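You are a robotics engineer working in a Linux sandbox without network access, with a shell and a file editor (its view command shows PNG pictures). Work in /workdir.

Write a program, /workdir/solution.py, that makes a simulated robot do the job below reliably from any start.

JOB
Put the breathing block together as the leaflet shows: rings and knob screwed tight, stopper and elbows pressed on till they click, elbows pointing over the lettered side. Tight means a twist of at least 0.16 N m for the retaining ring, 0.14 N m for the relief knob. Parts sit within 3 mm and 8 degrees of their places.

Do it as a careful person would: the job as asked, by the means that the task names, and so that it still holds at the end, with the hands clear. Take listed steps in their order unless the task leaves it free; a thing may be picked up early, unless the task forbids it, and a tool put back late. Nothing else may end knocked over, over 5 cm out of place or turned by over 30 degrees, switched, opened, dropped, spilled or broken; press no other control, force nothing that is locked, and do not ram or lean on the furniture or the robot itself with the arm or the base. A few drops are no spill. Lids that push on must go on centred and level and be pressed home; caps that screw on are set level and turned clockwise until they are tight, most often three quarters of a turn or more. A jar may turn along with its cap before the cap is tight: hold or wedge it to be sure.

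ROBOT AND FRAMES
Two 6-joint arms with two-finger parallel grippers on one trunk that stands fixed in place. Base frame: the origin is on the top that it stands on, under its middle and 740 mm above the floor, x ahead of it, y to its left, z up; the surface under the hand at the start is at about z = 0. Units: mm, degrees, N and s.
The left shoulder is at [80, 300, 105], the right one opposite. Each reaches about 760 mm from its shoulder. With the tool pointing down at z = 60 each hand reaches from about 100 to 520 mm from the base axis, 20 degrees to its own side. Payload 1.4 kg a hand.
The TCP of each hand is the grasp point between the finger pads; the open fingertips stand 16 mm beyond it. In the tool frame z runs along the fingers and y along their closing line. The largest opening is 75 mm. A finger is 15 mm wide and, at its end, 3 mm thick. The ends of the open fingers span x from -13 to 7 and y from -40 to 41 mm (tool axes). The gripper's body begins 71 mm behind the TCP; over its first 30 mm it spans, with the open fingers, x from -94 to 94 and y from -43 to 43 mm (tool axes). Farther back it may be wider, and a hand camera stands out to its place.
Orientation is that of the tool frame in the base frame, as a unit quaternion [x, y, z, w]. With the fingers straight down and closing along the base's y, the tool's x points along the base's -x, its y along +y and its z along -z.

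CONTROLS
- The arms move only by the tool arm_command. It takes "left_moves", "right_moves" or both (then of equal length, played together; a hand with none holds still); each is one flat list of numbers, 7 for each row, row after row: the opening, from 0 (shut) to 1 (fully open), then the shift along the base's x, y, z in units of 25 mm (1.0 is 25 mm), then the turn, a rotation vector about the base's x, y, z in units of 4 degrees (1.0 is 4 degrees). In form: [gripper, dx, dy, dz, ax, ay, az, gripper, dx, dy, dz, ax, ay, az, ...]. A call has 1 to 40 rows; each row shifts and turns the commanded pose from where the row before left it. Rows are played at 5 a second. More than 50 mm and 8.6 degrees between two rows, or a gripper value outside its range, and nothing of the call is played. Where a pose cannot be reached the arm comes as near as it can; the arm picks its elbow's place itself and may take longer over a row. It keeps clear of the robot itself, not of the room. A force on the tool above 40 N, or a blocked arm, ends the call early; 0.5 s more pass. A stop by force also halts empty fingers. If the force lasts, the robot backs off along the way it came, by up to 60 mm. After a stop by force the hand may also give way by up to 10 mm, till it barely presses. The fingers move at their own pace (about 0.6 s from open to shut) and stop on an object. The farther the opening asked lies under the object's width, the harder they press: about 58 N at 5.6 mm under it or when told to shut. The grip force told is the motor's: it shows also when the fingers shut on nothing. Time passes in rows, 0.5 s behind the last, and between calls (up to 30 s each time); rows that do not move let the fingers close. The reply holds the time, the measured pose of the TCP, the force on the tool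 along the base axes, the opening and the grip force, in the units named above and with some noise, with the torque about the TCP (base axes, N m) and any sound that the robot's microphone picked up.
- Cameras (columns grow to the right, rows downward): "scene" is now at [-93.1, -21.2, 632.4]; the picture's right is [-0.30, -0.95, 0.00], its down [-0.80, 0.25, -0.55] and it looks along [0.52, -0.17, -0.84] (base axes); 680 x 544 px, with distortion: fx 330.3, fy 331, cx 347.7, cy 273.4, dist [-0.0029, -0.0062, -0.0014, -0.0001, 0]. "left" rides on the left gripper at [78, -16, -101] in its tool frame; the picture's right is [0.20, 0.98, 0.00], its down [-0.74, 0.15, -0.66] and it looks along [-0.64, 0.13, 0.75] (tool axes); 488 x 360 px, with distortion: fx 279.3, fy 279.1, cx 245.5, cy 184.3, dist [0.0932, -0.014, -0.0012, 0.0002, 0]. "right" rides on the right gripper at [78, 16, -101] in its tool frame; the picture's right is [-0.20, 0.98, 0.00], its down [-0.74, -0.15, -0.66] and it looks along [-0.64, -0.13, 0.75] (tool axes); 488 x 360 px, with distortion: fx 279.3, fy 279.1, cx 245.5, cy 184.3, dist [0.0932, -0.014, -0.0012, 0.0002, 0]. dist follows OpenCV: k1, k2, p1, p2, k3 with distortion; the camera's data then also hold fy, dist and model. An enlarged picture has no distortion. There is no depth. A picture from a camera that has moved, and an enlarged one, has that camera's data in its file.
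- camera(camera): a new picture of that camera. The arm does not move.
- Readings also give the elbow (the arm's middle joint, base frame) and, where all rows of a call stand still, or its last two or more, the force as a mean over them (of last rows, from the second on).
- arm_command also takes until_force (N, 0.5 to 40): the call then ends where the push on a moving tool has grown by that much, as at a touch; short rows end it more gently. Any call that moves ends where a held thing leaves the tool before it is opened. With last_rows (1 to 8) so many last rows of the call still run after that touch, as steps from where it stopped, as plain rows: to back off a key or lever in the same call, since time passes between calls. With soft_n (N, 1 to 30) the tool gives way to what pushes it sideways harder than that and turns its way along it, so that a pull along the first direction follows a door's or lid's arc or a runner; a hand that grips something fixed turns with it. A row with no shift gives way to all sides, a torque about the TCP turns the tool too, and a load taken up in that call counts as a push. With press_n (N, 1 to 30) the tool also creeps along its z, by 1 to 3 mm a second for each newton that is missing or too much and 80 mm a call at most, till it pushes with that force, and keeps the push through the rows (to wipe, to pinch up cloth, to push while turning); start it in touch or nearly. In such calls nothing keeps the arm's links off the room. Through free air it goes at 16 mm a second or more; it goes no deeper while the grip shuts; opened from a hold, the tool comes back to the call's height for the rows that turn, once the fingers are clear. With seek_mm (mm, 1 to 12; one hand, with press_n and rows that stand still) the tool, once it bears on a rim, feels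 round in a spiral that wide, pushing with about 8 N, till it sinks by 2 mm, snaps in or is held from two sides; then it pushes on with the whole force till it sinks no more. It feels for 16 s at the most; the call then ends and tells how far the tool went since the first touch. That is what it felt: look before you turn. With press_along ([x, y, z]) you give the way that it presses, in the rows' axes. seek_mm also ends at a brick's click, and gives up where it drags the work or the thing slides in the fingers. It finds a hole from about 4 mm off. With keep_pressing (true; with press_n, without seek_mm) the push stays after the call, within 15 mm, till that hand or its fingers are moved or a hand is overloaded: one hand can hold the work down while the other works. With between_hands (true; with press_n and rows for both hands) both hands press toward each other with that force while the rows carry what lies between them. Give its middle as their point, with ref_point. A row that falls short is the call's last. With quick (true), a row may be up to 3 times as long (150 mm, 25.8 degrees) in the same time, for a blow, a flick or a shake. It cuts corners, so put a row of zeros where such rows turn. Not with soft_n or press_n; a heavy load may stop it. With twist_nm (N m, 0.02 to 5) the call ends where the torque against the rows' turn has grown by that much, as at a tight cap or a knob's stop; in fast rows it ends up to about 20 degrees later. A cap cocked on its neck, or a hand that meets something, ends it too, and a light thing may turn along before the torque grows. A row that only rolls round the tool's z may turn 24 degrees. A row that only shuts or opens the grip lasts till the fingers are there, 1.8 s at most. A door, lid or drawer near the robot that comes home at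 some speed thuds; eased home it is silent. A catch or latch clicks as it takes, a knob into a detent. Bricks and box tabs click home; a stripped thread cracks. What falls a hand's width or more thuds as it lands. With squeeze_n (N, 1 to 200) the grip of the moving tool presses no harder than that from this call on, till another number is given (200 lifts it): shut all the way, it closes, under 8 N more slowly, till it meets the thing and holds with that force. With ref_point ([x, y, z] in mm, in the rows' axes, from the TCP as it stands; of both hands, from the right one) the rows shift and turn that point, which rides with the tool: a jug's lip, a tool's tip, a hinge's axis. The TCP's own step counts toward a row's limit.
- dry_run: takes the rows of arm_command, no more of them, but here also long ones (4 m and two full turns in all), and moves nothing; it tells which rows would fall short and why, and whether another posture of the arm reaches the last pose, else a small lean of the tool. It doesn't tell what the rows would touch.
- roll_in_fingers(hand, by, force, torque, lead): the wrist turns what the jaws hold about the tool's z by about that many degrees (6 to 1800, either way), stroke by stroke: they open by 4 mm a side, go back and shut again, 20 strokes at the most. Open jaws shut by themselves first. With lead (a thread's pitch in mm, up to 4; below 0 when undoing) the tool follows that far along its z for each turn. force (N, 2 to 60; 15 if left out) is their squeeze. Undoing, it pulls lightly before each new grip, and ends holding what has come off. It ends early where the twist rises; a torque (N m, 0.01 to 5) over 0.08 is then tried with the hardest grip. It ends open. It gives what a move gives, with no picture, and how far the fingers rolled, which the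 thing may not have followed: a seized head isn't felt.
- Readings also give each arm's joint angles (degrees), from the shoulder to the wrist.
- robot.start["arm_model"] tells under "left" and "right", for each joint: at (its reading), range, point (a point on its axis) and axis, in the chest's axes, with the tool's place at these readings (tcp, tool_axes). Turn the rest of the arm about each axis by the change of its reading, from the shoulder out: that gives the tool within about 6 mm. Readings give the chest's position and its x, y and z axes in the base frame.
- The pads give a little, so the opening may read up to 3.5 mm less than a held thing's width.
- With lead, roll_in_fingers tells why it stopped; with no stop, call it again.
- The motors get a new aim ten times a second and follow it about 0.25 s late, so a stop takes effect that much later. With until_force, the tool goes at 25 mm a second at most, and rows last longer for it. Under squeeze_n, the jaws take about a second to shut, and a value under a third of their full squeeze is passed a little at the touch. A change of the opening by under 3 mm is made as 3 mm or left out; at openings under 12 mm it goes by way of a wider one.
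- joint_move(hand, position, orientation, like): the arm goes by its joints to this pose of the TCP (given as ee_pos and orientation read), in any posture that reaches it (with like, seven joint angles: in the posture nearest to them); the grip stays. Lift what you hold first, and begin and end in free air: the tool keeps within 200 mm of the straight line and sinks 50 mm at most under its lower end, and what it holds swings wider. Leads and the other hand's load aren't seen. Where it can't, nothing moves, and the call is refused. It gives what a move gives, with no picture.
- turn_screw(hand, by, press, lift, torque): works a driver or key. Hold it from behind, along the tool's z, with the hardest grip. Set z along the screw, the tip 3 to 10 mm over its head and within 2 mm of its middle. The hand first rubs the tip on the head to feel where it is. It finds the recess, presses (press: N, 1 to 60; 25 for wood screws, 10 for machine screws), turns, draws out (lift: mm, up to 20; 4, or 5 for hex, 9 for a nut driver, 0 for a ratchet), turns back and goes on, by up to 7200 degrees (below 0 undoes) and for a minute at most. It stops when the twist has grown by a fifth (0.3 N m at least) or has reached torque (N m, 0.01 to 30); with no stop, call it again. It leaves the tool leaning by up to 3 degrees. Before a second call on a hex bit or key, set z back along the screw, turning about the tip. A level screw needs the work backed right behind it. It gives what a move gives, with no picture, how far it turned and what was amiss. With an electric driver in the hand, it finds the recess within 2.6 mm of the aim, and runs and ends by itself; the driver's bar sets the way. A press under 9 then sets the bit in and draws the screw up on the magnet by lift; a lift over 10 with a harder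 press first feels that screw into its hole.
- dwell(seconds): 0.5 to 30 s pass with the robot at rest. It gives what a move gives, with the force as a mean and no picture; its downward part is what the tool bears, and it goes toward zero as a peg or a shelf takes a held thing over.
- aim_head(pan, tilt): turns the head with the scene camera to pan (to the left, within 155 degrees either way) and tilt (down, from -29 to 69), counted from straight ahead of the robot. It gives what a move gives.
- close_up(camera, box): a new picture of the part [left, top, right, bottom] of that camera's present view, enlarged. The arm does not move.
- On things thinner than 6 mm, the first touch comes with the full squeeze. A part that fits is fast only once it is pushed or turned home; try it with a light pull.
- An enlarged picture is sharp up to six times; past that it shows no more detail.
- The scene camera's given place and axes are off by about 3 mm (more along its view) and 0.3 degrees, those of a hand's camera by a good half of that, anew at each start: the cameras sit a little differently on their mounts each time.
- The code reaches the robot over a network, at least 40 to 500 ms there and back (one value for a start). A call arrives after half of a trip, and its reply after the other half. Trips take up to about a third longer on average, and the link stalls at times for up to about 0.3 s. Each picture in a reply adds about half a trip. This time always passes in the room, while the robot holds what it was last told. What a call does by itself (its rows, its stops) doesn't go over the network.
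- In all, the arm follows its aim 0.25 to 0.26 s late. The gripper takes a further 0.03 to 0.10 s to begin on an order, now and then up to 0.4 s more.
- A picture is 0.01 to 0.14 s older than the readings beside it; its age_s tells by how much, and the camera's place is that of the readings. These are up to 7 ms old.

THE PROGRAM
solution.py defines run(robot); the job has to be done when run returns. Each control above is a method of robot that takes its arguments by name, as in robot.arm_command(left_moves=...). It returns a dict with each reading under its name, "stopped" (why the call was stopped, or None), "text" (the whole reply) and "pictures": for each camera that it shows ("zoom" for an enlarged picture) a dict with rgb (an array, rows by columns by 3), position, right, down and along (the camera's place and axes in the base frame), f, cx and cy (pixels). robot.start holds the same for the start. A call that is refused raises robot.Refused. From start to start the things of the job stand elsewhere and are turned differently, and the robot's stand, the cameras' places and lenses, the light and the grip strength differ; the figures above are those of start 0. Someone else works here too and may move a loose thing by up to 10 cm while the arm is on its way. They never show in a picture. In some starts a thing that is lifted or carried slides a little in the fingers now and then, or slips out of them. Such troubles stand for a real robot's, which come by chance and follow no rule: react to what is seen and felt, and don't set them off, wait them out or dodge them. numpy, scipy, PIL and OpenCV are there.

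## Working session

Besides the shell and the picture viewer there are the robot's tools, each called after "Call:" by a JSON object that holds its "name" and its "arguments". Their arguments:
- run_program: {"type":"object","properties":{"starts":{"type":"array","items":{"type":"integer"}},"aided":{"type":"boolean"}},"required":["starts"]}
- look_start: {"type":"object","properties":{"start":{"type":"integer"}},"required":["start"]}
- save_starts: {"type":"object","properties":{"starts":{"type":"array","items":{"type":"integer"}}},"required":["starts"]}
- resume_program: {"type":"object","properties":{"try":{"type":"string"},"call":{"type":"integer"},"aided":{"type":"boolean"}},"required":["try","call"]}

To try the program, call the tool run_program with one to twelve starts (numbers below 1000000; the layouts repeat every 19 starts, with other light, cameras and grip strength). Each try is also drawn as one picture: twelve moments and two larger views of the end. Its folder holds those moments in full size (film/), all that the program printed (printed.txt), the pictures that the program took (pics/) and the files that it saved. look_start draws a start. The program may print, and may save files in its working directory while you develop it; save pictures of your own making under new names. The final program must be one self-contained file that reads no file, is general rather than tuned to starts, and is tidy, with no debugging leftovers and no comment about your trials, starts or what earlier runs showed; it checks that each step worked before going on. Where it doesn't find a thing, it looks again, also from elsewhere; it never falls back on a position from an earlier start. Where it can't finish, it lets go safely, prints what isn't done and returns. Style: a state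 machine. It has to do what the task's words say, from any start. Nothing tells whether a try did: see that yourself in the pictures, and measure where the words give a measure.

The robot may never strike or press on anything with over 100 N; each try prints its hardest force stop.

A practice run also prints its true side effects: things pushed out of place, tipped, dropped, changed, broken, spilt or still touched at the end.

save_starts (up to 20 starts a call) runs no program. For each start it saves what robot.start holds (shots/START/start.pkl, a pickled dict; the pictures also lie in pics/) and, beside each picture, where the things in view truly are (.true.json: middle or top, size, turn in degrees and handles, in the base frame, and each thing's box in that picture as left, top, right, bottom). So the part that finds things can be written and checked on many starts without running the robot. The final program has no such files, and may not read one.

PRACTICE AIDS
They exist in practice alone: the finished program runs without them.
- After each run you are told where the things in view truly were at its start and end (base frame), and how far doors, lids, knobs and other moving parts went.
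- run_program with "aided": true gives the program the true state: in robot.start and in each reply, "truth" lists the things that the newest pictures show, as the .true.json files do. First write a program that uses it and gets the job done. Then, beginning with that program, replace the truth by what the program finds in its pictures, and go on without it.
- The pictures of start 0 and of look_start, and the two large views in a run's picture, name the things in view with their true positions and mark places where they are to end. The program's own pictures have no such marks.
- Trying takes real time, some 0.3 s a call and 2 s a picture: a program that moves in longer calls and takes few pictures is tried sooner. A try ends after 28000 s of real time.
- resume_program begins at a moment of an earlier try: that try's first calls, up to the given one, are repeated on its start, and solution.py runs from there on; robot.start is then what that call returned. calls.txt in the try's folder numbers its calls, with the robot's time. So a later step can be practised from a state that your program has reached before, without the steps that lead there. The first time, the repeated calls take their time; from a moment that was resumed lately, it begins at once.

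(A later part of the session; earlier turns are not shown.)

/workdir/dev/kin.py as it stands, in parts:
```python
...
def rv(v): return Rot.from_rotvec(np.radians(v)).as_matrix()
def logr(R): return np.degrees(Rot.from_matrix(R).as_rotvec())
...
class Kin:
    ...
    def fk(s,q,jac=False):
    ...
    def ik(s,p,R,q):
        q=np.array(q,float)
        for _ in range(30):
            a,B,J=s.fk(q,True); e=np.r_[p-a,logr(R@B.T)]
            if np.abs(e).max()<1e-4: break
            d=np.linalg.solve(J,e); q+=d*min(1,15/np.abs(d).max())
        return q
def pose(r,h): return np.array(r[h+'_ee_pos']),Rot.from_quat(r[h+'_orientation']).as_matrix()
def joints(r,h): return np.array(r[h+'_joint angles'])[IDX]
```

```bash
cd /workdir; d=$(ls -d runs/* | tail -1); cat $d/printed.txt | sed 's/  */ /g; s/None//'
```

```text
1.4 [-60. 100. -30.] [0. 0. 0.] dp [-3.3 -2. -0.4] dR [0.11 1.14 1.15] q [17.34 14.68 93.76 72.09 89.36 16.65] lag [ 0.24 -0.24 0.01 -0.83 0.45 1.38] F [2.4, 0.5, 0.9] [-0.01, 0.04, 0.02] 
2.2 [0. 0. 0.] [0. 0. 0.] dp [-1.7 -0.2 -0.9] dR [0.23 0.57 0.46] q [17.5 14.56 93.92 71.46 89.42 17.49] lag [ 0.08 -0.12 -0.15 -0.21 0.39 0.54] F [3.4, 0.4, 0.7] [0.02, 0.03, 0.04] 
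3.0 [0. 0. 0.] [0. 0. 0.] dp [-1.7 -0.1 -0.7] dR [0.23 0.57 0.46] q [17.51 14.56 93.87 71.51 89.42 17.51] lag [ 0.07 -0.12 -0.11 -0.25 0.39 0.52] F [3.1, 0.3, 1.9] [0.01, 0.01, 0.04] 
3.8 [0. 0. 0.] [0. 0. 0.] dp [-1.7 -0.1 -0.7] dR [0.23 0.57 0.46] q [17.51 14.56 93.87 71.51 89.42 17.51] lag [ 0.07 -0.12 -0.11 -0.25 0.39 0.52] F [2.6, 1.0, 0.9] [0.02, 0.02, -0.01] 
4.7 [2. 0. 0.] [0. 0. 0.] dp [-1.4 0. 0.6] dR [0.34 0.11 0.35] q [17.41 14.58 93.47 71.42 89.45 17.53] lag [ 0.07 0.28 -0.24 -0.05 0.36 0.41] F [-2.6, -1.4, -1.5] [0.04, 0.03, 0.03] 
5.5 [2. 0. 0.] [0. 0. 0.] dp [-2. 0.2 0.3] dR [0.34 0.11 0.35] q [17.37 14.9 93.14 71.43 89.45 17.49] lag [ 0. 0.39 -0.45 0.05 0.36 0.35] F [-3.4, -0.9, -0.8] [0.03, 0.04, 0.05] 
6.3 [2. 0. 0.] [0. 0. 0.] dp [-1.2 0.1 0.6] dR [ 0.46 -0. 0.23] q [17.17 15.33 92.5 71.5 89.37 17.4 ] lag [ 0.11 0.37 -0.34 0.11 0.44 0.34] F [-2.2, 0.4, -1.8] [0.05, 0.02, 0.02] 
7.1 [2. 0. 0.] [0. 0. 0.] dp [-0.6 1. 0.2] dR [ 0.46 -0.12 0.23] q [17.2 15.84 91.91 71.46 89.41 17.43] lag [-0.02 0.28 -0.3 0.27 0.4 0.21] F [-3.4, -1.5, -1.3] [0.05, -0.04, -0.01] 
7.9 [2. 0. 0.] [0. 0. 0.] dp [0.4 1.3 0.5] dR [ 0.57 -0.35 0.12] q [17.07 16.25 91.29 71.43 89.36 17.41] lag [ 0.01 0.3 -0.22 0.42 0.45 0.12] F [-2.7, 0.1, -0.6] [0.04, -0.03, -0.01] 
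8.7 [-2. -0. -0.] [0. 0. 0.] dp [ 1.3 0.9 -0.2] dR [ 0.46 -0. 0.12] q [17.06 16.34 91.38 71.6 89.37 17.41] lag [ 0.12 -0.22 0.23 0.12 0.44 0.23] F [2.9, 1.5, 0.6] [0.02, -0.01, 0.02] 
9.5 [-2. -0. -0.] [0. 0. 0.] dp [ 0.2 0.2 -1.1] dR [0.34 0.23 0.12] q [17.12 15.89 92.2 71.48 89.41 17.46] lag [ 0.16 -0.19 -0.05 0.12 0.4 0.27] F [3.9, 1.0, 1.0] [0.01, 0.0, 0.0] 
10.2 [-2. -0. -0.] [0. 0. 0.] dp [ 0.2 0.1 -0.9] dR [0.34 0.34 0.23] q [17.2 15.57 92.59 71.52 89.38 17.43] lag [ 0.18 -0.29 0.1 -0.04 0.43 0.4 ] F [3.7, 1.5, 0.3] [0.0, 0.01, 0.04] 
11.0 [-2. -0. -0.] [0. 0. 0.] dp [ 0.2 0.2 -0.3] dR [0.34 0.34 0.23] q [17.32 15.15 93. 71.54 89.38 17.54] lag [ 0.16 -0.28 0.23 -0.17 0.43 0.39] F [4.1, 0.6, 0.6] [0.04, -0.01, 0.01] 
11.8 [-2. -0. -0.] [0. 0. 0.] dp [-0.8 -0.7 -0.1] dR [0.23 0.46 0.35] q [17.37 14.59 93.67 71.56 89.45 17.49] lag [ 0.21 -0.15 0.09 -0.31 0.36 0.55] F [4.1, 0.0, 1.0] [0.02, 0.03, 0.01] 
12.6 [-2. -0. -0.] [0. 0. 0.] dp [-0.9 -0.4 -0.7] dR [0.23 0.69 0.35] q [17.49 14.39 94.11 71.55 89.39 17.61] lag [ 0.19 -0.36 0.18 -0.4 0.43 0.53] F [3.6, -0.2, -0.3] [0.01, 0.04, 0.02] 
13.4 [-2. -0. -0.] [0. 0. 0.] dp [-1.1 -0.3 0.1] dR [0.23 0.57 0.46] q [17.66 13.83 94.61 71.5 89.42 17.65] lag [ 0.13 -0.22 0.2 -0.46 0.4 0.59] F [2.4, -0.2, 2.3] [0.02, 0.01, 0.03] 
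14.2 [-2. -0. -0.] [0. 0. 0.] dp [-1.2 -0.1 -0.5] dR [0.23 0.57 0.46] q [17.8 13.41 95.27 71.26 89.42 17.8 ] lag [ 0.09 -0.22 0.06 -0.32 0.4 0.55] F [2.6, 0.5, -0.7] [0.01, 0.04, 0.03] 
15.1 [-2. -0. -0.] [0. 0. 0.] dp [-0.8 -0.2 -0.3] dR [0.23 0.57 0.46] q [17.87 13.07 95.65 71.22 89.42 17.86] lag [ 0.13 -0.29 0.2 -0.38 0.4 0.59] F [4.2, 0.0, 0.7] [0.02, 0.03, 0.01] 
15.9 [-2. -0. -0.] [0. 0. 0.] dp [-0.4 -0.2 -1. ] dR [0.23 0.57 0.46] q [17.95 12.75 96.2 70.98 89.42 17.95] lag [ 0.15 -0.39 0.15 -0.24 0.4 0.61] F [3.6, 0.6, -0.1] [-0.02, 0.04, 0.03] 
16.7 [2. 0. 0.] [0. 0. 0.] dp [-1.9 -0.1 -0.7] dR [0.23 0.46 0.46] q [17.96 12.75 96.11 70.96 89.46 17.96] lag [ 0.04 0.02 -0.27 -0.12 0.36 0.5 ] F [-2.5, -0.5, -0.7] [0.02, 0.01, 0.02] 
17.5 [2. 0. 0.] [0. 0. 0.] dp [-1.8 0.1 0.2] dR [0.34 0.23 0.35] q [17.85 12.94 95.63 71. 89.42 17.96] lag [ 0.05 0.25 -0.3 -0.06 0.4 0.39] F [-3.0, -1.5, -1.2] [-0.01, 0.0, 0.0] 
18.3 [2. 0. 0.] [0. 0. 0.] dp [-1.7 0.5 0.6] dR [ 0.46 -0. 0.35] q [17.78 13.16 95.23 70.93 89.38 17.9 ] lag [ 0. 0.44 -0.42 0.11 0.44 0.35] F [-2.9, -0.7, -0.8] [0.04, 0.0, 0.02] 
19.1 [2. 0. 0.] [0. 0. 0.] dp [-0.7 0.8 0.1] dR [ 0.46 -0.12 0.23] q [17.68 13.71 94.64 70.86 89.41 17.91] lag [ 0. 0.31 -0.35 0.29 0.4 0.23] F [-3.6, -1.5, -1.1] [0.02, 0.03, 0.01] 
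19.9 [2. 0. 0.] [0. 0. 0.] dp [-0.8 1. 0.7] dR [ 0.46 -0.12 0.12] q [17.6 14.1 94.01 71.09 89.41 17.94] lag [-0.02 0.34 -0.25 0.16 0.4 0.09] F [-3.3, -1.5, -0.4] [0.03, -0.04, 0.0] 
20.7 [0. 2. 0.] [0. 0. 0.] dp [0.3 0.3 0.7] dR [ 0.57 -0.23 0.35] q [17.74 14.3 93.75 71.02 89.34 17.86] lag [ 0.16 0.28 -0.16 0.27 0.48 0.5 ] F [-2.1, -0.5, -1.0] [0.04, -0.04, 0.06] 
21.4 [0. 2. 0.] [0. 0. 0.] dp [0.9 0.2 0.7] dR [ 0.57 -0.35 0.46] q [18.05 14.46 93.53 70.97 89.38 18.05] lag [ 0.17 0.25 -0.11 0.36 0.44 0.63] F [-3.7, -1.6, -1.8] [0.03, -0.01, 0.05] 
22.2 [0. 2. 0.] [0. 0. 0.] dp [0.3 0. 0.3] dR [ 0.57 -0.23 0.46] q [18.35 14.56 93.51 70.99 89.35 18.35] lag [ 0.19 0.29 -0.26 0.37 0.48 0.65] F [-1.5, -1.0, -0.9] [0.02, -0.01, 0.02] 
23.0 [0. 2. 0.] [0. 0. 0.] dp [1.2 0. 0.5] dR [ 0.57 -0.35 0.46] q [18.64 14.78 93.16 71. 89.39 18.64] lag [ 0.22 0.21 -0.1 0.4 0.44 0.68] F [-3.0, -1.3, -1.5] [0.02, 0.01, 0.0] 
23.8 [0. 2. 0.] [0. 0. 0.] dp [0.9 0.3 0.9] dR [ 0.57 -0.35 0.46] q [19.02 14.88 92.95 71.11 89.4 19.03] lag [ 0.16 0.26 -0.07 0.32 0.43 0.61] F [-3.5, -2.1, -1.2] [0.0, -0.01, 0.02] 
24.6 [-0. -2. -0.] [0. 0. 0.] dp [1. 1.5 0.7] dR [ 0.57 -0.35 0.23] q [18.86 14.83 93.06 71.05 89.39 19.1 ] lag [-0. 0.16 0.01 0.34 0.43 0.22] F [0.9, 0.0, 1.7] [0.03, -0.02, 0.05] 
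25.4 [-0. -2. -0.] [0. 0. 0.] dp [1.3 1.8 0.6] dR [ 0.57 -0.23 0. ] q [18.53 14.86 93.06 71.13 89.35 18.99] lag [ 0.01 -0.01 0.19 0.23 0.47 0.01] F [0.2, 1.7, 0.8] [0.07, 0.0, 0.01] 
26.4 [-0. -2. -0.] [0. 0. 0.] dp [1.5 2.1 0.4] dR [ 0.46 -0.23 -0.34] q [18.26 14.81 93.18 71.11 89.46 19.07] lag [-0.04 -0.09 0.24 0.21 0.36 -0.39] F [1.4, 1.3, -0.2] [0.03, 0.0, -0.01] 
27.2 [-0. -2. -0.] [0. 0. 0.] dp [1.1 2.3 0. ] dR [ 0.46 -0. -0.34] q [17.96 14.81 93.3 71.2 89.38 18.76] lag [-0.06 -0.23 0.29 0.09 0.43 -0.4 ] F [1.4, 1.1, 1.4] [0.0, 0.02, 0.01] 
28.0 [-0. -2. -0.] [0. 0. 0.] dp [ 0.3 2.2 -1.2] dR [ 0.35 0.11 -0.23] q [17.71 14.66 93.78 71.02 89.45 18.4 ] lag [-0.13 -0.22 -0.01 0.24 0.36 -0.36] F [2.2, 0.5, 0.1] [0.02, 0.02, -0.03] 
28.8 [-0. -2. -0.] [0. 0. 0.] dp [ 0.7 1.5 -0.8] dR [ 0.35 0.11 -0.23] q [17.26 14.56 93.81 71.09 89.45 17.94] lag [-0. -0.25 0.11 0.13 0.36 -0.23] F [2.8, 1.5, 0.3] [0.04, -0.03, -0.03] 
29.6 [-0. -2. -0.] [0. 0. 0.] dp [ 1.2 1.5 -0.9] dR [ 0.35 0.11 -0.34] q [16.89 14.54 93.87 71.06 89.45 17.7 ] lag [ 0.04 -0.35 0.22 0.13 0.36 -0.31] F [3.7, 1.5, 0.9] [0.05, 0.01, -0.01] 
30.4 [-0. -2. -0.] [0. 0. 0.] dp [ 0.3 1.8 -0.7] dR [ 0.35 0.11 -0.34] q [16.66 14.24 94.2 71.03 89.44 17.46] lag [-0.06 -0.18 0.05 0.13 0.36 -0.4 ] F [1.9, 1.2, 0.6] [-0.01, -0.03, -0.02] 
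31.2 [-0. -2. -0.] [0. 0. 0.] dp [ 0.7 1.9 -0.6] dR [ 0.35 0.11 -0.34] q [16.33 14.2 94.22 71.05 89.44 17.13] lag [-0.06 -0.27 0.18 0.08 0.36 -0.4 ] F [3.1, 2.5, 0.6] [0.03, -0.02, -0.01] 
32.0 [-0. -2. -0.] [0. 0. 0.] dp [ 0.8 2.1 -0.6] dR [ 0.23 0.11 -0.34] q [16.09 14.14 94.3 71.07 89.55 16.89] lag [-0.14 -0.33 0.26 0.03 0.25 -0.48] F [3.4, 1.9, 0.3] [0.04, -0.02, 0.0] 
32.8 [0. 2. 0.] [0. 0. 0.] dp [ 0.3 0.9 -0.3] dR [0.34 0.11 0. ] q [16.23 14.07 94.32 71.09 89.44 16.69] lag [ 0.05 -0.14 0.08 0.04 0.36 0.04] F [2.9, 0.6, 0.9] [0.01, 0.01, -0.02] 
33.6 [0. 2. 0.] [0. 0. 0.] dp [ 0. 0. -0.7] dR [0.34 0.11 0. ] q [16.43 14.08 94.4 71. 89.44 16.88] lag [ 0.18 -0.02 -0.15 0.16 0.36 0.18] F [2.6, 1.0, 0.7] [0.0, 0.03, 0.01] 
34.4 [0. 2. 0.] [0. 0. 0.] dp [-0.2 -0.7 -0.5] dR [0.34 0.11 0.35] q [16.69 14.13 94.29 71.05 89.44 16.8 ] lag [ 0.24 0.05 -0.2 0.14 0.37 0.58] F [-1.0, -0.6, -1.1] [0.03, -0.01, 0.07] 
35.2 [0. 2. 0.] [0. 0. 0.] dp [-0.2 -0.9 -0.4] dR [0.34 0.11 0.46] q [17. 14.25 94.11 71.11 89.44 17. ] lag [ 0.26 0.06 -0.19 0.12 0.37 0.72] F [-0.3, -1.0, 0.1] [0.02, 0.02, -0.03] 
36.0 [0. 2. 0.] [0. 0. 0.] dp [-0.8 -0.6 -0.3] dR [0.34 0.11 0.46] q [17.4 14.27 94.07 71.13 89.45 17.4 ] lag [ 0.18 0.17 -0.3 0.13 0.37 0.64] F [-2.2, -1.7, 0.0] [0.01, -0.02, 0.05] 
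36.8 [0. 0. 2.] [0. 0. 0.] dp [ 0.9 0.1 -0.6] dR [ 0.46 -0.23 0.34] q [17.41 14.3 93.59 71.22 89.44 17.53] lag [ 0.17 0.11 -0.24 0.49 0.37 0.51] F [-1.8, -0.3, -0.7] [0.02, -0.01, 0.02] 
37.6 [0. 0. 2.] [0. 0. 0.] dp [ 1. 0.3 -1.2] dR [ 0.46 -0.23 0.34] q [17.44 14.31 93.25 71.54 89.44 17.55] lag [ 0.14 0.07 -0.32 0.61 0.37 0.48] F [-2.6, -1.8, -1.8] [0.05, 0.0, 0.03] 
38.4 [0. 0. 2.] [0. 0. 0.] dp [ 0.8 0.1 -1.2] dR [ 0.46 -0.23 0.34] q [17.41 14.23 92.9 71.97 89.44 17.53] lag [ 0.16 0.12 -0.39 0.63 0.37 0.5 ] F [-2.5, -0.9, -1.4] [0.04, -0.03, 0.01] 
39.2 [0. 0. 2.] [0. 0. 0.] dp [ 1.4 0. -0.6] dR [ 0.46 -0.35 0.34] q [17.39 14.22 92.31 72.47 89.48 17.5 ] lag [ 0.19 0.12 -0.23 0.58 0.34 0.53] F [-2.1, -0.8, -1.5] [0.04, -0.01, 0.04] 
39.9 [0. 0. 2.] [0. 0. 0.] dp [ 1.4 0.1 -0.5] dR [ 0.46 -0.23 0.34] q [17.38 14.31 91.74 73.06 89.44 17.5 ] lag [ 0.19 0.01 -0.09 0.44 0.37 0.53] F [-1.0, -0.8, -1.4] [0.03, -0.04, 0.0] 
40.7 [-0. -0. -2.] [0. 0. 0.] dp [0.7 0.4 1.4] dR [ 0.46 -0.12 0.35] q [17.45 14.28 91.81 73.12 89.41 17.57] lag [ 0.13 0.05 0.27 -0.07 0.41 0.47] F [0.5, -0.1, 1.2] [0.04, 0.03, 0.05] 
41.5 [-0. -0. -2.] [0. 0. 0.] dp [-0.4 -0.3 1.9] dR [ 0.34 -0. 0.35] q [17.43 14.15 92.33 72.87 89.48 17.55] lag [ 0.15 0.2 0.17 -0.28 0.33 0.49] F [-0.5, -0.7, -0.3] [-0.01, 0.04, 0.03] 
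42.3 [-0. -0. -2.] [0. 0. 0.] dp [-0.7 -0.1 2.2] dR [0.34 0.11 0.35] q [17.46 14.22 92.65 72.6 89.45 17.58] lag [ 0.12 0.16 0.28 -0.45 0.37 0.46] F [-1.0, -1.2, 1.0] [0.01, 0.01, 0.02] 
43.1 [-0. -0. -2.] [0. 0. 0.] dp [-1.2 -0.1 1.4] dR [0.23 0.23 0.35] q [17.52 14.29 93.22 72.1 89.52 17.64] lag [ 0.05 0.12 0.13 -0.4 0.29 0.4 ] F [0.3, -1.2, 1.3] [-0.01, 0.0, 0.02] 
43.9 [-0. -0. -2.] [0. 0. 0.] dp [-1.7 -0.4 1.5] dR [0.23 0.34 0.35] q [17.48 14.3 93.66 71.76 89.49 17.6 ] lag [ 0.09 0.15 0.1 -0.5 0.32 0.44] F [0.7, -0.3, 1.2] [0.01, 0.03, 0.02] 
44.7 [-0. -0. -2.] [0. 0. 0.] dp [-0.8 -0.3 2. ] dR [0.34 0.11 0.35] q [17.43 14.28 93.99 71.2 89.45 17.55] lag [ 0.14 0.2 0.18 -0.39 0.37 0.49] F [-0.6, -0.2, 1.0] [0.03, 0.05, 0.0] 
45.5 [-0. -0. -2.] [0. 0. 0.] dp [-1.2 -0.3 1.9] dR [0.34 0.11 0.35] q [17.46 14.23 94.52 70.71 89.45 17.57] lag [ 0.12 0.28 0.06 -0.35 0.37 0.47] F [-1.1, -0.8, 1.0] [0.04, 0.03, 0.03] 
46.3 [-0. -0. -2.] [0. 0. 0.] dp [-1. -0.9 2.4] dR [0.34 0.11 0.23] q [17.33 14.26 94.83 70.37 89.45 17.56] lag [ 0.25 0.3 0.15 -0.46 0.37 0.47] F [0.3, 0.3, 0.7] [0.03, 0.06, -0.02] 
47.1 [-0. -0. -2.] [0. 0. 0.] dp [-2. -0.6 2.1] dR [0.23 0.23 0.35] q [17.48 14.26 95.38 69.97 89.52 17.6 ] lag [ 0.09 0.34 0. -0.5 0.29 0.44] F [1.4, 0.5, 1.6] [0.02, 0.03, 0.06] 
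47.9 [-0. -0. -2.] [0. 0. 0.] dp [-1.3 -0.3 2.6] dR [0.34 0.11 0.35] q [17.46 14.33 95.62 69.52 89.45 17.57] lag [ 0.12 0.33 0.16 -0.49 0.37 0.46] F [-0.3, -1.0, 2.8] [0.03, 0.06, 0.0] 
48.7 [0. 0. 2.] [0. 0. 0.] dp [-1.3 -0.3 0.4] dR [0.34 0.11 0.35] q [17.46 14.33 95.66 69.48 89.45 17.57] lag [ 0.12 0.27 -0.28 -0. 0.37 0.46] F [-2.6, -2.0, -1.0] [0.04, 0.02, 0.0] 
49.5 [0. 0. 2.] [0. 0. 0.] dp [-0.8 -0.2 -1. ] dR [ 0.34 -0. 0.35] q [17.47 14.33 95.51 69.52 89.48 17.58] lag [ 0.11 0.23 -0.53 0.39 0.33 0.45] F [-1.9, -0.5, -1.1] [0.04, -0.02, 0.02] 
50.3 [0. 0. 2.] [0. 0. 0.] dp [-0.1 0. -1.4] dR [ 0.46 -0.12 0.35] q [17.43 14.32 95.14 69.76 89.41 17.54] lag [ 0.15 0.2 -0.56 0.6 0.41 0.49] F [-1.6, -0.6, -1.2] [0.03, 0.02, 0.04] 
51.1 [0. 0. 2.] [0. 0. 0.] dp [ 0.8 0.3 -0.6] dR [ 0.46 -0.23 0.34] q [17.45 14.36 94.42 70.32 89.44 17.56] lag [ 0.13 0.11 -0.25 0.49 0.37 0.47] F [-1.0, -0.3, -1.6] [0.04, -0.05, 0.04] 
51.9 [0. 0. 2.] [0. 0. 0.] dp [ 0.6 0.1 -1.3] dR [ 0.46 -0.12 0.35] q [17.41 14.39 94.11 70.72 89.41 17.52] lag [ 0.17 0.06 -0.35 0.54 0.41 0.51] F [-0.2, 0.0, -1.7] [0.02, 0.02, 0.02] 
54.7 [0. 0. 0.] [0. 0. 0.] dp [ 0.5 0. -0.8] dR [ 0.46 -0.12 0.35] q [17.4 14.35 94.05 70.82 89.41 17.51] lag [ 0.18 0.09 -0.28 0.44 0.41 0.52] F [-1.6, -0.8, -1.1] [0.0, -0.04, 0.02] 
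55.6 [0. 0. 0.] [1. 0. 0.] dp [ 0.4 -0.9 -0.9] dR [-0.43 -0.12 0.12] q [17.17 14.23 94.22 70.73 89.3 17.52] lag [-0.07 -0.06 -0.1 0.15 -0.44 0.06] F [3.3, 1.2, 0.8] [0.01, -0.03, 0.03] 
56.4 [0. 0. 0.] [1. 0. 0.] dp [ 0.6 -1.7 -0.8] dR [-0.62 -0. -0.22] q [16.6 14.09 94.41 70.56 88.49 17.29] lag [ 0.04 -0.18 0.06 -0.05 -0.6 -0.18] F [2.7, 1.1, 0.9] [-0.02, 0.0, -0.04] 
57.2 [0. 0. 0.] [1. 0. 0.] dp [ 0.1 -1.6 -0.7] dR [-0.59 0.34 -0.21] q [16.1 14.03 94.55 70.54 87.4 16.81] lag [ 0.06 -0.37 0.27 -0.38 -0.48 -0.14] F [3.7, 1.9, 1.4] [0.0, -0.01, 0.01] 
58.0 [0. 0. 0.] [1. 0. 0.] dp [-1.3 -1.7 -0.4] dR [-0.67 0.35 -0.55] q [15.67 13.47 95.22 70.18 86.51 16.74] lag [ 0.01 -0.05 -0.05 -0.38 -0.56 -0.53] F [3.0, 1.9, 1.1] [-0.06, 0.02, 0.01] 
58.8 [0. 0. 0.] [1. 0. 0.] dp [-1. -1.8 -0.4] dR [-0.64 0.23 -0.32] q [15.19 13.2 95.59 69.73 85.54 16.05] lag [ 0.01 -0.01 -0.08 -0.28 -0.57 -0.29] F [2.0, 0.1, -0.3] [-0.02, 0.01, -0.02] 
59.6 [0. 0. 0.] [-1. -0. -0.] dp [0.8 0.5 0.6] dR [ 0.36 -0.13 0.01] q [15.58 13.4 95.05 69.72 85.64 16.1 ] lag [0.11 0.02 0.12 0.08 0.31 0.11] F [-2.9, -1.6, -0.8] [-0.03, -0.03, 0.0] 
60.4 [0. 0. 0.] [-1. -0. -0.] dp [0.6 0.6 0.5] dR [ 0.78 -0.25 0.24] q [15.92 13.42 95. 69.78 86.22 16.2 ] lag [ 0.24 0.24 -0.18 0.37 0.69 0.46] F [0.3, -0.5, 0.2] [0.02, 0.02, 0.02] 
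61.3 [0. 0. 0.] [-1. -0. -0.] dp [0.6 0.3 0.7] dR [ 0.52 -0.14 0.69] q [16.51 13.84 94.39 70.41 87.42 16.31] lag [0.13 0.06 0.08 0.1 0.47 0.81] F [1.5, -1.0, 0.7] [0.01, -0.01, 0.04] 
62.1 [0. 0. 0.] [-1. -0. -0.] dp [0. 0. 0.1] dR [ 0.72 -0.24 0.46] q [16.86 13.8 94.54 70.41 88.23 16.87] lag [ 0.25 0.37 -0.42 0.47 0.63 0.7 ] F [-2.4, -0.8, -0.6] [0.03, -0.02, -0.04] 
62.9 [0. 0. 0.] [-1. -0. -0.] dp [1.3 0.3 0.2] dR [ 0.69 -0.12 0.23] q [17.28 14.45 93.69 71. 89.19 17.52] lag [ 0.3 -0.01 0.07 0.25 0.63 0.52] F [-3.2, -1.6, -0.5] [0.01, -0.01, 0.01] 
63.6 [0. 0. 0.] [-1. -0. -0.] dp [0.8 0.7 0. ] dR [ 0.65 -0.34 0.69] q [17.95 14.48 93.65 71.1 90.25 17.71] lag [ 0.1 0.24 -0.25 0.54 0.52 0.78] F [-2.6, -0.8, -0.8] [0.03, -0.02, 0.02] 
64.5 [0. 0. 0.] [-1. -0. -0.] dp [0.7 1. 0.1] dR [ 0.62 -0.1 0.57] q [18.43 14.98 93.05 71.76 91.16 18.31] lag [ 0.08 0.04 -0. 0.27 0.56 0.65] F [-2.8, -2.3, -0.4] [0.02, -0.03, 0.03] 
65.3 [0. 0. 0.] [-1. -0. -0.] dp [1.2 0.9 0.8] dR [ 0.71 -0.33 0.34] q [18.82 15.13 92.68 72.07 92.1 18.93] lag [0.15 0.2 0. 0.36 0.56 0.5 ] F [-3.1, -1.1, -1.3] [0.04, 0.01, 0.01] 
66.1 [0. 0. 0.] [-1. -0. -0.] dp [1.1 1.2 0. ] dR [ 0.79 -0.08 0.68] q [19.3 15.64 92.27 72.5 92.89 19.08] lag [ 0.14 -0. 0.05 0.34 0.71 0.82] F [-2.1, -0.9, -1.9] [0.04, 0.0, 0.01] 
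66.8 [0. 0. 0.] [-1. -0. -0.] dp [1. 1.3 0.2] dR [ 0.64 -0.43 0.34] q [19.87 15.68 92.16 72.67 94.09 20. ] lag [ 0.03 0.28 -0.21 0.58 0.45 0.38] F [-2.4, -0.9, -1.9] [0.0, -0.01, 0.0] 
67.7 [0. 0. 0.] [1. 0. 0.] dp [ 1.5 -0.3 0.7] dR [-0.24 -0.44 -0. ] q [19.49 15.6 92.13 72.72 93.98 19.96] lag [-0.05 0.04 0.18 0.12 -0.38 -0.06] F [-1.7, 0.4, -1.0] [-0.04, -0.05, -0.04] 
68.5 [0. 0. 0.] [1. 0. 0.] dp [0.5 0.3 0.2] dR [-0.55 -0.11 -0.24] q [19.24 15.52 92.38 72.64 93.22 19.94] lag [-0.26 -0.2 0.3 -0.21 -0.55 -0.51] F [2.7, 1.6, 0.3] [-0.02, 0.0, -0.04] 
69.2 [0. 0. 0.] [1. 0. 0.] dp [-0.3 -0.9 -1. ] dR [-0.75 0.24 -0.24] q [18.67 15.34 92.92 72.31 92.35 19.36] lag [-0.15 -0.32 0.12 -0.28 -0.63 -0.4 ] F [3.1, 1.1, 0.9] [-0.03, 0.0, -0.02] 
70.1 [0. 0. 0.] [1. 0. 0.] dp [-1.2 -0.9 -0.4] dR [-0.6 0.46 -0.01] q [18.18 15.01 93.22 72.17 91.2 18.64] lag [-0.13 -0.28 0.18 -0.53 -0.43 -0.14] F [2.1, 2.0, 0.2] [-0.05, 0.03, -0.01] 
70.9 [0. 0. 0.] [1. 0. 0.] dp [-1.1 -1. -1. ] dR [-0.69 0.23 -0.35] q [17.72 14.54 93.9 71.45 90.4 18.52] lag [-0.14 -0.1 -0.14 -0.19 -0.59 -0.48] F [3.1, 1.3, 0.5] [-0.07, 0.02, -0.03] 
71.7 [0. 0. 0.] [0. 1. 0.] dp [ 1.7 -0.2 -0.1] dR [-0.23 -0.88 -0.23] q [17.52 14.94 93.17 71.53 90. 18.21] lag [-0.09 0.39 -0.37 0.75 -0.48 -0.32] F [-3.8, -0.1, -0.8] [-0.02, -0.05, -0.03] 
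72.5 [0. 0. 0.] [0. 1. 0.] dp [ 1.8 -0.6 -0.3] dR [-0.34 -0.74 -0.11] q [17.35 16. 92.06 72.7 89.76 17.92] lag [-0.06 0.23 -0.22 0.6 -0.54 -0.18] F [-2.3, -0.6, -0.6] [-0.01, -0.04, -0.03] 
73.4 [0. 0. 0.] [0. 1. 0.] dp [ 2.1 -0.7 -0.2] dR [-0.12 -0.71 -0.45] q [17.02 16.9 91.08 73.7 89.23 17.92] lag [ 0.12 0.23 -0.2 0.61 -0.31 -0.34] F [-2.4, -1.6, -1.0] [-0.03, -0.02, -0.05] 
74.2 [0. 0. 0.] [0. 1. 0.] dp [ 2. -0.6 -0.6] dR [-0.34 -0.79 -0.21] q [17.05 17.79 90.2 74.64 89.18 17.71] lag [-0.04 0.24 -0.27 0.7 -0.54 -0.28] F [-2.9, -0.3, -0.6] [0.0, -0.05, 0.03] 
75.0 [0. 0. 0.] [0. 1. 0.] dp [ 2.5 -0.1 0.5] dR [-0.1 -0.87 0.02] q [16.9 18.69 88.96 75.79 88.7 17.32] lag [-0.03 0.24 0.01 0.56 -0.34 -0.04] F [-3.3, -0.9, -1.4] [-0.04, -0.07, 0.0] 
75.8 [0. 0. 0.] [-0. -1. -0.] dp [-0.3 -0.9 -0.4] dR [-0.33 0.47 0.02] q [16.97 18.43 89.6 75.81 88.82 17.38] lag [ 0.04 -0.4 0.33 -0.48 -0.18 0.05] F [2.6, 1.2, 0.1] [-0.02, 0.02, 0.0] 
76.6 [0. 0. 0.] [-0. -1. -0.] dp [-2. -0.7 0.6] dR [-0.1 0.55 0.01] q [17.1 17.17 90.81 74.9 88.86 17.53] lag [ 0.04 -0.04 0.07 -0.59 0.06 0.06] F [1.9, 0.6, 1.5] [0.04, 0.03, 0.02] 
77.4 [0. 0. 0.] [-0. -1. -0.] dp [-2.3 -0.1 0.2] dR [0.13 0.63 0.24] q [17.27 16.28 91.86 73.8 88.91 17.48] lag [ 0.02 -0.05 -0.02 -0.5 0.3 0.26] F [3.2, -0.1, 0.1] [0.04, 0.03, 0.05] 
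78.2 [0. 0. 0.] [-0. -1. -0.] dp [-1.4 0. 0.3] dR [0.24 0.72 0.23] q [17.32 15.63 92.5 72.91 89.08 17.54] lag [ 0.11 -0.29 0.3 -0.63 0.44 0.35] F [4.3, 0.8, 0.1] [0.03, 0.07, 0.01] 
79.0 [0. 0. 0.] [-0. -1. -0.] dp [-2.1 -0.1 -0.2] dR [0.35 0.91 0.35] q [17.42 14.74 93.59 71.9 89.21 17.53] lag [ 0.16 -0.3 0.17 -0.64 0.61 0.51] F [3.5, 0.2, -0.1] [0.04, 0.04, 0.02] 
79.8 [0. 0. 0.] [-0. -1. -0.] dp [-1.9 -0.2 -0.3] dR [0.23 0.88 0.23] q [17.58 13.88 94.52 70.88 89.63 17.81] lag [ 0.15 -0.33 0.2 -0.65 0.49 0.37] F [3.3, 0.4, 0.5] [-0.02, 0.02, 0.01] 
80.6 [0. 0. 0.] [-0. -1. -0.] dp [-1.4 0.1 -0.2] dR [0.33 0.97 0.23] q [17.69 13.16 95.25 69.96 89.8 17.92] lag [ 0.19 -0.5 0.43 -0.75 0.63 0.41] F [2.8, 1.2, 0.6] [0.04, 0.07, -0.04] 
81.4 [0. 0. 0.] [-0. -1. -0.] dp [-2.2 -0.3 -0.2] dR [0.09 0.94 0.46] q [17.96 12.13 96.37 68.96 90.34 17.95] lag [ 0.08 -0.35 0.26 -0.77 0.4 0.51] F [3.0, 1.6, 0.5] [0.0, 0.02, -0.01] 
82.2 [0. 0. 0.] [-0. -1. -0.] dp [-1.9 -0.1 -0.5] dR [0.32 0.9 0.35] q [18.02 11.22 97.41 67.78 90.45 18.12] lag [ 0.18 -0.33 0.18 -0.6 0.62 0.49] F [2.7, 0.1, 0.7] [0.01, 0.03, 0.01] 
83.0 [0. 0. 0.] [-0. -1. -0.] dp [-2.3 -1. 0. ] dR [0.2 0.76 0.23] q [18.12 10.08 98.54 66.74 90.93 18.31] lag [ 0.25 -0.07 0.02 -0.59 0.47 0.43] F [2.7, 1.4, 1.2] [0.02, 0.0, -0.01] 
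83.8 [0. 0. 0.] [0. 1. 0.] dp [ 1.4 0.7 -0.1] dR [ 0.31 -0.36 0.34] q [18.17 10.83 97.65 66.73 90.85 18.25] lag [ 0.03 0.06 -0.06 0.45 0.21 0.35] F [-3.2, -0.9, -0.6] [0.04, -0.02, -0.01] 
84.6 [0. 0. 0.] [0. 1. 0.] dp [1.3 0.5 0. ] dR [ 0.09 -0.67 0.34] q [18.15 11.47 96.93 67.54 90.85 18.23] lag [-0.11 0.3 -0.29 0.66 -0.11 0.24] F [-2.3, -1.7, -1.0] [0.01, -0.02, 0.01] 
85.4 [0. 0. 0.] [0. 1. 0.] dp [ 1.8 -0.5 0.2] dR [ 0.1 -0.75 0.11] q [17.78 12.31 95.97 68.53 90.55 18.11] lag [ 0.1 0.35 -0.29 0.69 -0.12 0.21] F [-1.9, -0.5, -0.7] [-0.04, -0.03, -0.02] 
86.2 [0. 0. 0.] [0. 1. 0.] dp [ 1.4 -0.2 0.2] dR [-0.24 -0.72 0.11] q [17.86 13.26 94.93 69.71 90.57 18.19] lag [-0.13 0.29 -0.21 0.53 -0.45 -0.01] F [-2.8, -1.0, -1.0] [0.01, -0.01, 0.0] 
87.0 [0. 0. 0.] [0. 1. 0.] dp [ 1.3 -0.9 0.1] dR [-0. -0.8 -0.12] q [17.47 13.93 94.25 70.51 90.06 18.04] lag [ 0.11 0.51 -0.49 0.74 -0.24 -0.01] F [-2.4, -0.6, -0.8] [-0.04, -0.03, 0.0] 
87.8 [0. 0. 0.] [0. 0. 1.] dp [ 1.3 -0.3 0.1] dR [ 0. -0.69 -0.54] q [17.62 14.1 94.05 70.65 90.02 17.62] lag [ 0.08 0.39 -0.36 0.63 -0.21 -0.46] F [-2.2, -0.8, -1.6] [-0.02, -0.04, -0.02] 
88.6 [0. 0. 0.] [0. 0. 1.] dp [1.5 0. 0.1] dR [ 0. -0.69 -0.51] q [17.78 14.22 93.91 70.68 90.01 16.75] lag [ 0.04 0.33 -0.28 0.61 -0.22 -0.47] F [-3.0, -1.6, -1.4] [0.01, 0.0, -0.02] 
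89.4 [0. 0. 0.] [0. 0. 1.] dp [ 1.4 -0.1 0.1] dR [ 0. -0.58 -0.48] q [17.88 14.34 93.77 70.8 89.97 15.82] lag [ 0.06 0.26 -0.21 0.5 -0.18 -0.42] F [-2.4, -0.5, 0.1] [-0.05, -0.04, -0.01] 
90.2 [0. 0. 0.] [0. 0. 1.] dp [ 1.8 -0.2 0. ] dR [ 0. -0.58 -0.56] q [17.95 14.46 93.64 70.81 89.96 14.97] lag [ 0.11 0.18 -0.14 0.51 -0.18 -0.46] F [-2.6, -2.0, -0.7] [0.0, -0.01, 0.02] 
91.0 [0. 0. 0.] [0. 0. 1.] dp [ 1.5 -0.3 0. ] dR [ 0.01 -0.59 -0.42] q [18.09 14.44 93.67 70.81 89.96 13.96] lag [ 0.09 0.25 -0.22 0.53 -0.18 -0.32] F [-0.8, -1.7, -1.6] [0.02, -0.03, -0.03] 
91.8 [0. 0. 0.] [-0. -0. -1.] dp [ 1.6 -0.6 0.1] dR [-0.11 -0.59 0.47] q [18.08 14.46 93.62 70.87 90.07 14.06] lag [-0.02 0.18 -0.11 0.46 -0.29 0.45] F [-3.1, -1.7, -1.5] [0.01, -0.01, 0.05] 
92.6 [0. 0. 0.] [-0. -0. -1.] dp [ 1.9 -1.1 0. ] dR [-0.12 -0.47 0.55] q [17.86 14.56 93.54 70.96 90.04 14.76] lag [ 0.08 0.04 0.03 0.35 -0.25 0.64] F [-2.6, -1.0, 0.1] [0.03, -0.07, 0.01] 
93.4 [0. 0. 0.] [-0. -0. -1.] dp [ 1.7 -0.3 0.1] dR [-0.12 -0.47 0.86] q [17.91 14.54 93.54 70.98 90.05 15.5 ] lag [-0.09 0.01 0.09 0.31 -0.25 0.77] F [-0.8, 0.4, 0.0] [0.0, -0.07, 0.02] 
94.2 [0. 0. 0.] [-0. -0. -1.] dp [ 1.3 -0.5 0.4] dR [-0.12 -0.35 0.72] q [17.74 14.49 93.56 71.12 90.02 16.48] lag [-0.05 0.01 0.14 0.15 -0.21 0.67] F [-1.5, 0.1, -1.1] [0.02, -0.02, 0.06] 
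95.0 [0. 0. 0.] [-0. -0. -1.] dp [ 1.3 -0.5 0.2] dR [-0.12 -0.23 0.8 ] q [17.62 14.55 93.55 71.18 89.99 17.27] lag [-0.04 -0.1 0.22 0.07 -0.17 0.76] F [-3.4, -0.8, -0.9] [0.01, -0.05, 0.03] 
95.8 [0. 0. 0.] [-0. -0. -1.] dp [ 0.7 -0.2 -0.5] dR [-0.23 -0.11 0.77] q [17.61 14.53 93.74 71.15 90.07 18.29] lag [-0.15 -0.15 0.09 0.09 -0.25 0.62] F [1.9, 1.3, 0.6] [-0.01, 0.02, 0.02] 
96.6 [0. 0. 0.] [-0. -0. -1.] dp [ 0. -1.3 -0.4] dR [-0.11 0.01 0.74] q [17.27 14.33 94. 71.17 89.93 18.99] lag [ 0.07 -0. -0.09 0.05 -0.1 0.81] F [3.7, 1.9, 0.3] [-0.01, 0.0, 0.03] 
97.3 [0. 0. 0.] [-0. -0. -1.] dp [ 0. -0.7 -0.7] dR [-0.22 0.01 0.71] q [17.3 14.35 94.04 71.14 90.04 20.04] lag [-0.07 -0.08 -0.06 0.06 -0.2 0.64] F [-1.6, -0.6, -0.7] [-0.02, -0.04, -0.02] 
98.2 [0. 0. 0.] [-0. -0. -1.] dp [ 0.8 -1.8 -0.6] dR [-0.22 -0.1 0.79] q [16.98 14.29 94.08 71.06 90.08 20.65] lag [ 0.12 -0.08 -0.01 0.12 -0.23 0.91] F [1.7, 1.5, 0.1] [-0.03, -0.01, 0.04] 
99.0 [0. 0. 0.] [-0. -0. -1.] dp [ 0.7 0.1 -0.5] dR [-0.1 0.02 0.64] q [17.09 14.38 93.95 71.16 89.94 21.9 ] lag [-0.1 -0.25 0.19 0.01 -0.08 0.54] F [0.8, 0.2, 0.2] [0.0, 0.01, 0.04] 
99.8 [0. 0. 0.] [0. 0. 1.] dp [ 1. 0.4 -0.4] dR [-0.1 0.02 -0.36] q [17.12 14.46 93.83 71.2 89.94 21.94] lag [-0.02 -0.26 0.24 -0.02 -0.09 -0.37] F [-1.8, -0.5, -0.6] [-0.02, 0.0, 0.0] 
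100.6 [0. 0. 0.] [0. 0. 1.] dp [ 0.8 0.1 -0.2] dR [-0.22 -0.1 -0.44] q [17.27 14.39 93.86 71.18 90.08 21.16] lag [-0.04 -0.12 0.13 0.02 -0.24 -0.48] F [1.5, 0.6, -0.1] [-0.01, -0.03, -0.03] 
101.4 [0. 0. 0.] [0. 0. 1.] dp [ 0.8 0. -0.5] dR [-0.11 -0.1 -0.86] q [17.26 14.39 93.93 71.07 89.97 20.58] lag [ 0.08 -0.06 -0.02 0.15 -0.14 -0.79] F [-1.0, -0.7, -1.1] [-0.01, -0.01, -0.05] 
102.2 [0. 0. 0.] [0. 0. 1.] dp [ 0.6 -0.1 -0.5] dR [-0.22 -0.11 -0.61] q [17.46 14.45 93.85 71.12 90.07 19.52] lag [-0. -0.06 -0.02 0.11 -0.25 -0.61] F [-1.4, -1.2, -0.4] [-0.05, -0.02, -0.06] 
103.0 [0. 0. 0.] [0. 0. 1.] dp [ 0.5 -1.6 -0.5] dR [-0.11 -0.11 -0.69] q [17.28 14.34 93.98 71.06 89.96 18.43] lag [ 0.3 0.1 -0.22 0.19 -0.14 -0.39] F [-0.6, 0.6, -1.4] [-0.02, -0.01, -0.02] 
105.8 [0. 0. 0.] [0. 0. 0.] dp [ 0.5 -1.6 -0.5] dR [-0.11 -0.11 -0.57] q [17.3 14.35 93.97 71.06 89.96 18.32] lag [ 0.28 0.09 -0.21 0.19 -0.14 -0.29] F [-0.5, 0.1, -1.3] [-0.01, -0.01, -0.01] 
```

```bash
cd /workdir; cat > dev/ex.py <<'EOF'
from kin import *
import pickle
np.set_printoptions(precision=2,suppress=True,linewidth=200)
DOWN=np.diag([-1.,1,-1])
def ori(yaw,tilt=0): return rv([0,0,yaw])@rv([0,-tilt,0])@DOWN
class Arm:
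    def __init__(s,robot,h):
        s.robot=robot; s.h=h; s.K=Kin(robot.start,h); s.r=robot.start
        s.p,s.R=pose(s.r,h); s.q=s.K.ik(s.p,s.R,joints(s.r,h)); s.g=1.0
    def ok(s,p,R,m=3):
        q=s.K.ik(np.array(p,float),R,s.q); a,B=s.K.fk(q)
        return np.linalg.norm(a-p)<0.1 and (q>s.K.lim[:,0]+m).all() and (q<s.K.lim[:,1]-m).all()
    def play(s,poses,**kw):
        rows=[]
        for p,R in poses:
            rows+=[s.g,*((p-s.p)/25),*(logr(R@s.R.T)/4)]; s.p,s.R=p,R; s.q=s.K.ik(p,R,s.q)
        s.r=s.robot.arm_command(**{s.h+'_moves':[float(x) for x in rows]},**kw)
        if s.r['stopped']: print('STOPPED',s.r['stopped'])
        return s.r
    def go(s,p,R=None,step=40,joint=False,hold=1,**kw):
        p=np.array(p,float); R=s.R if R is None else R
        w=logr(R@s.R.T)
        n=int(max(1,np.ceil(np.linalg.norm(p-s.p)/step),np.ceil(np.linalg.norm(w)/7.5)))
        if joint:
            q=s.K.ik(p,R,s.q); n=int(n*1.3)+1
            ps=[s.K.fk(s.q+(q-s.q)*k/n) for k in range(1,n+1)]
        else: ps=[(s.p+(p-s.p)*k/n,rv(w*k/n)@s.R) for k in range(1,n+1)]
        return s.play(ps+[ps[-1]]*hold,**kw)
    def grip(s,g,**kw):
        s.g=g; return s.play([(s.p,s.R)],**kw)
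def proj(c,P):
    P=np.asarray(P,float)-c['position']; z=P@c['along']
    return np.stack([c['cx']+c['f']*(P@c['right'])/z,c['cy']+c.get('fy',c['f'])*(P@c['down'])/z],-1)
def zoom(robot,cam,c,P,half):
    H,W=c['rgb'].shape[:2]; u,v=proj(c,P); hh=half*H/W
    u=min(max(u,half),W-half); v=min(max(v,hh),H-hh)
    return robot.close_up(camera=cam,box=[float(u-half),float(v-hh),float(u+half),float(v+hh)])['pictures']['zoom']
EOF
cat > solution.py <<'EOF'
import sys; sys.path.insert(0,'/workdir/dev')
from ex import *
def run(robot):
    T=robot.start['truth']; B=np.array(T[0]['centre']); sc=robot.start['pictures']['scene']
    log={'start':robot.start,'views':[],'scene':[]}
    log['scene'].append(zoom(robot,'scene',sc,B,72))
    for h in ('right','left'):
        A=Arm(robot,h); base=A.K.P[0]; p0,R0=A.p.copy(),A.R.copy()
        az=np.degrees(np.arctan2(B[1]-base[1],B[0]-base[0]))
        rng=np.random.default_rng(1)
        n=0
        while n<(16 if h=='right' else 8):
            R=rv(np.r_[rng.normal(0,5,2),0])@ori(az+rng.uniform(-75,75),rng.uniform(-10,18))
            al=R@np.array([-.64,0,.75])
            p=B+[0,0,25]-al*rng.uniform(70,130)+np.r_[rng.normal(0,15,2),0]
            if p[2]<110 or not A.ok(p,R): continue
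            n+=1
            r=A.go(p,R,joint=True,hold=2)
            c=robot.camera(camera=h)['pictures'][h]
            log['views'].append((h,r,c,A.q.copy()))
            if n<=2:
                for d in (-80,0,80): zoom(robot,h,c,B+[d,0,25],100)
        A.go(p0,R0,joint=True)
    pickle.dump(log,open('log.pkl','wb'))
EOF
```

```text
(no output)
```

Call:
{"name": "run_program", "arguments": {"starts": [4,5], "aided": true}}

```text
start 4: the program ran to its end; ended at 92 s after 63 calls; force stops 0; side effects: none; picture: runs/005_start4/film.png
truly, at the start (base frame, mm): breathing block middle [314.0, -6.0, 31.0], turned -6.0 degrees; valve seat middle [279.0, 212.0, 29.0], turned -92.0 degrees; valve disc middle [453.0, 282.0, 14.0], turned 74.0 degrees; valve dome middle [295.0, 398.0, 27.0], turned 120.0 degrees; flow sensor middle [330.0, 123.0, 8.0], turned -12.0 degrees; valve seat middle [269.0, -248.0, 29.0], turned -91.0 degrees; valve disc middle [286.0, -340.0, 14.0], turned -68.0 degrees; valve dome middle [350.0, -222.0, 27.0], turned -113.0 degrees; flow sensor middle [287.0, -385.0, 22.0], turned -92.0 degrees; relief poppet middle [406.0, 200.0, 24.0], turned -91.0 degrees; relief spring middle [443.0, 326.0, 23.0], turned -29.0 degrees; retaining ring middle [360.0, 271.0, 16.0], turned 103.0 degrees; hose elbow middle [435.0, 388.0, 27.0], turned 113.0 degrees; retaining ring middle [345.0, -335.0, 16.0], turned -91.0 degrees; hose elbow middle [332.0, -442.0, 27.0], turned -38.0 degrees; relief knob middle [436.0, -250.0, 24.0], turned -128.0 degrees
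truly, at the end (base frame, mm): breathing block middle [314.0, -6.0, 31.0], turned -6.0 degrees; valve seat middle [279.0, 212.0, 29.0], turned -92.0 degrees; valve disc middle [453.0, 282.0, 14.0], turned 74.0 degrees; valve dome middle [295.0, 398.0, 27.0], turned 120.0 degrees; flow sensor middle [330.0, 123.0, 8.0], turned -12.0 degrees; valve seat middle [269.0, -248.0, 29.0], turned -91.0 degrees; valve disc middle [286.0, -340.0, 14.0], turned -68.0 degrees; valve dome middle [350.0, -222.0, 27.0], turned -113.0 degrees; flow sensor middle [287.0, -385.0, 22.0], turned -92.0 degrees; relief poppet middle [406.0, 200.0, 24.0], turned -91.0 degrees; relief spring middle [443.0, 326.0, 23.0], turned -29.0 degrees; retaining ring middle [360.0, 271.0, 16.0], turned 103.0 degrees; hose elbow middle [435.0, 388.0, 27.0], turned 113.0 degrees; retaining ring middle [345.0, -335.0, 16.0], turned -91.0 degrees; hose elbow middle [332.0, -442.0, 27.0], turned -38.0 degrees; relief knob middle [436.0, -250.0, 24.0], turned -128.0 degrees

start 5: the program ran to its end; ended at 101 s after 63 calls; force stops 0; side effects: none; picture: runs/005_start5/film.png
truly, at the start (base frame, mm): breathing block middle [305.0, 20.0, 31.0], turned -179.0 degrees; valve seat middle [354.0, 193.0, 29.0], turned -45.0 degrees; valve disc middle [325.0, 346.0, 14.0], turned -104.0 degrees; valve dome middle [462.0, 198.0, 27.0], turned -124.0 degrees; flow sensor middle [344.0, 467.0, 8.0], turned -11.0 degrees; valve seat middle [253.0, -287.0, 29.0], turned -101.0 degrees; valve disc middle [298.0, -354.0, 14.0], turned 108.0 degrees; valve dome middle [349.0, -214.0, 27.0], turned 178.0 degrees; flow sensor middle [256.0, -243.0, 22.0], turned 10.0 degrees; relief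 poppet middle [497.0, 374.0, 24.0], turned 7.0 degrees; relief spring middle [487.0, 334.0, 23.0], turned 72.0 degrees; retaining ring middle [387.0, 303.0, 16.0], turned -96.0 degrees; hose elbow middle [397.0, 380.0, 27.0], turned -96.0 degrees; retaining ring middle [322.0, -294.0, 16.0], turned -100.0 degrees; hose elbow middle [412.0, -398.0, 27.0], turned 102.0 degrees; relief knob middle [410.0, -232.0, 24.0], turned -100.0 degrees
truly, at the end (base frame, mm): breathing block middle [305.0, 20.0, 31.0], turned -179.0 degrees; valve seat middle [354.0, 193.0, 29.0], turned -45.0 degrees; valve disc middle [325.0, 346.0, 14.0], turned -104.0 degrees; valve dome middle [462.0, 198.0, 27.0], turned -124.0 degrees; flow sensor middle [344.0, 467.0, 8.0], turned -11.0 degrees; valve seat middle [253.0, -287.0, 29.0], turned -101.0 degrees; valve disc middle [298.0, -354.0, 14.0], turned 108.0 degrees; valve dome middle [349.0, -214.0, 27.0], turned 178.0 degrees; flow sensor middle [256.0, -243.0, 22.0], turned 10.0 degrees; relief poppet middle [497.0, 374.0, 24.0], turned 7.0 degrees; relief spring middle [487.0, 334.0, 23.0], turned 72.0 degrees; retaining ring middle [387.0, 303.0, 16.0], turned -96.0 degrees; hose elbow middle [397.0, 380.0, 27.0], turned -96.0 degrees; retaining ring middle [322.0, -294.0, 16.0], turned -100.0 degrees; hose elbow middle [412.0, -398.0, 27.0], turned 102.0 degrees; relief knob middle [410.0, -232.0, 24.0], turned -100.0 degrees
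```

```bash
cd /workdir; ls runs; ls runs/005*/pics | grep png | tr '\n' ' '; cat > dev/mont.py <<'EOF'
import sys,cv2,numpy as np,os
def mont(ims,cols,out,labels=None,size=None):
    ims=[cv2.imread(i) if isinstance(i,str) else i for i in ims]
    H,W=size or ims[0].shape[:2]
    g=[]
    for k,i in enumerate(ims):
        s=min(H/i.shape[0],W/i.shape[1]); j=cv2.resize(i,None,fx=s,fy=s,interpolation=cv2.INTER_AREA if s<1 else cv2.INTER_CUBIC) if s!=1 else i
        c=np.zeros((H,W,3),np.uint8); c[:j.shape[0],:j.shape[1]]=j[:H,:W]
        if labels: cv2.putText(c,str(labels[k]),(4,16),0,0.5,(0,0,255),1,cv2.LINE_AA)
        g.append(c)
    while len(g)%cols: g.append(np.zeros((H,W,3),np.uint8))
    cv2.imwrite(out,np.vstack([np.hstack(g[k:k+cols]) for k in range(0,len(g),cols)]))
if __name__=='__main__':
    f=sys.argv[3:]; mont(f,int(sys.argv[2]),sys.argv[1],[os.path.basename(x) for x in f])
EOF
python3 dev/mont.py tmp/m.png 4 $(ls runs/005*/pics/*.png | sed -n '5,16p')
```

```text
002_start0
003_start4
004_start4
005_start4
005_start5
000_left.png 000_right.png 000_scene.png 001_zoom.png 003_right.png 004_zoom.png 005_zoom.png 006_zoom.png 009_right.png 010_zoom.png 011_zoom.png 012_zoom.png 014_right.png 017_right.png 019_right.png 021_right.png 024_right.png 026_right.png 029_right.png 031_right.png 034_right.png 036_right.png 039_right.png 041_right.png 044_right.png 047_right.png 051_left.png 052_zoom.png 053_zoom.png 054_zoom.png 056_left.png 057_zoom.png 058_zoom.png 059_zoom.png 062_left.png 065_left.png 067_left.png 070_left.png 072_left.png 075_left.png 000_left.png 000_right.png 000_scene.png 001_zoom.png 003_right.png 004_zoom.png 005_zoom.png 006_zoom.png 009_right.png 010_zoom.png 011_zoom.png 012_zoom.png 015_right.png 017_right.png 020_right.png 022_right.png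 024_right.png 027_right.png 029_right.png 032_right.png 034_right.png 037_right.png 039_right.png 042_right.png 045_right.png 047_right.png 052_left.png 053_zoom.png 054_zoom.png 055_zoom.png 057_left.png 058_zoom.png 059_zoom.png 060_zoom.png 063_left.png 066_left.png 068_left.png 071_left.png 073_left.png 076_left.png 
```

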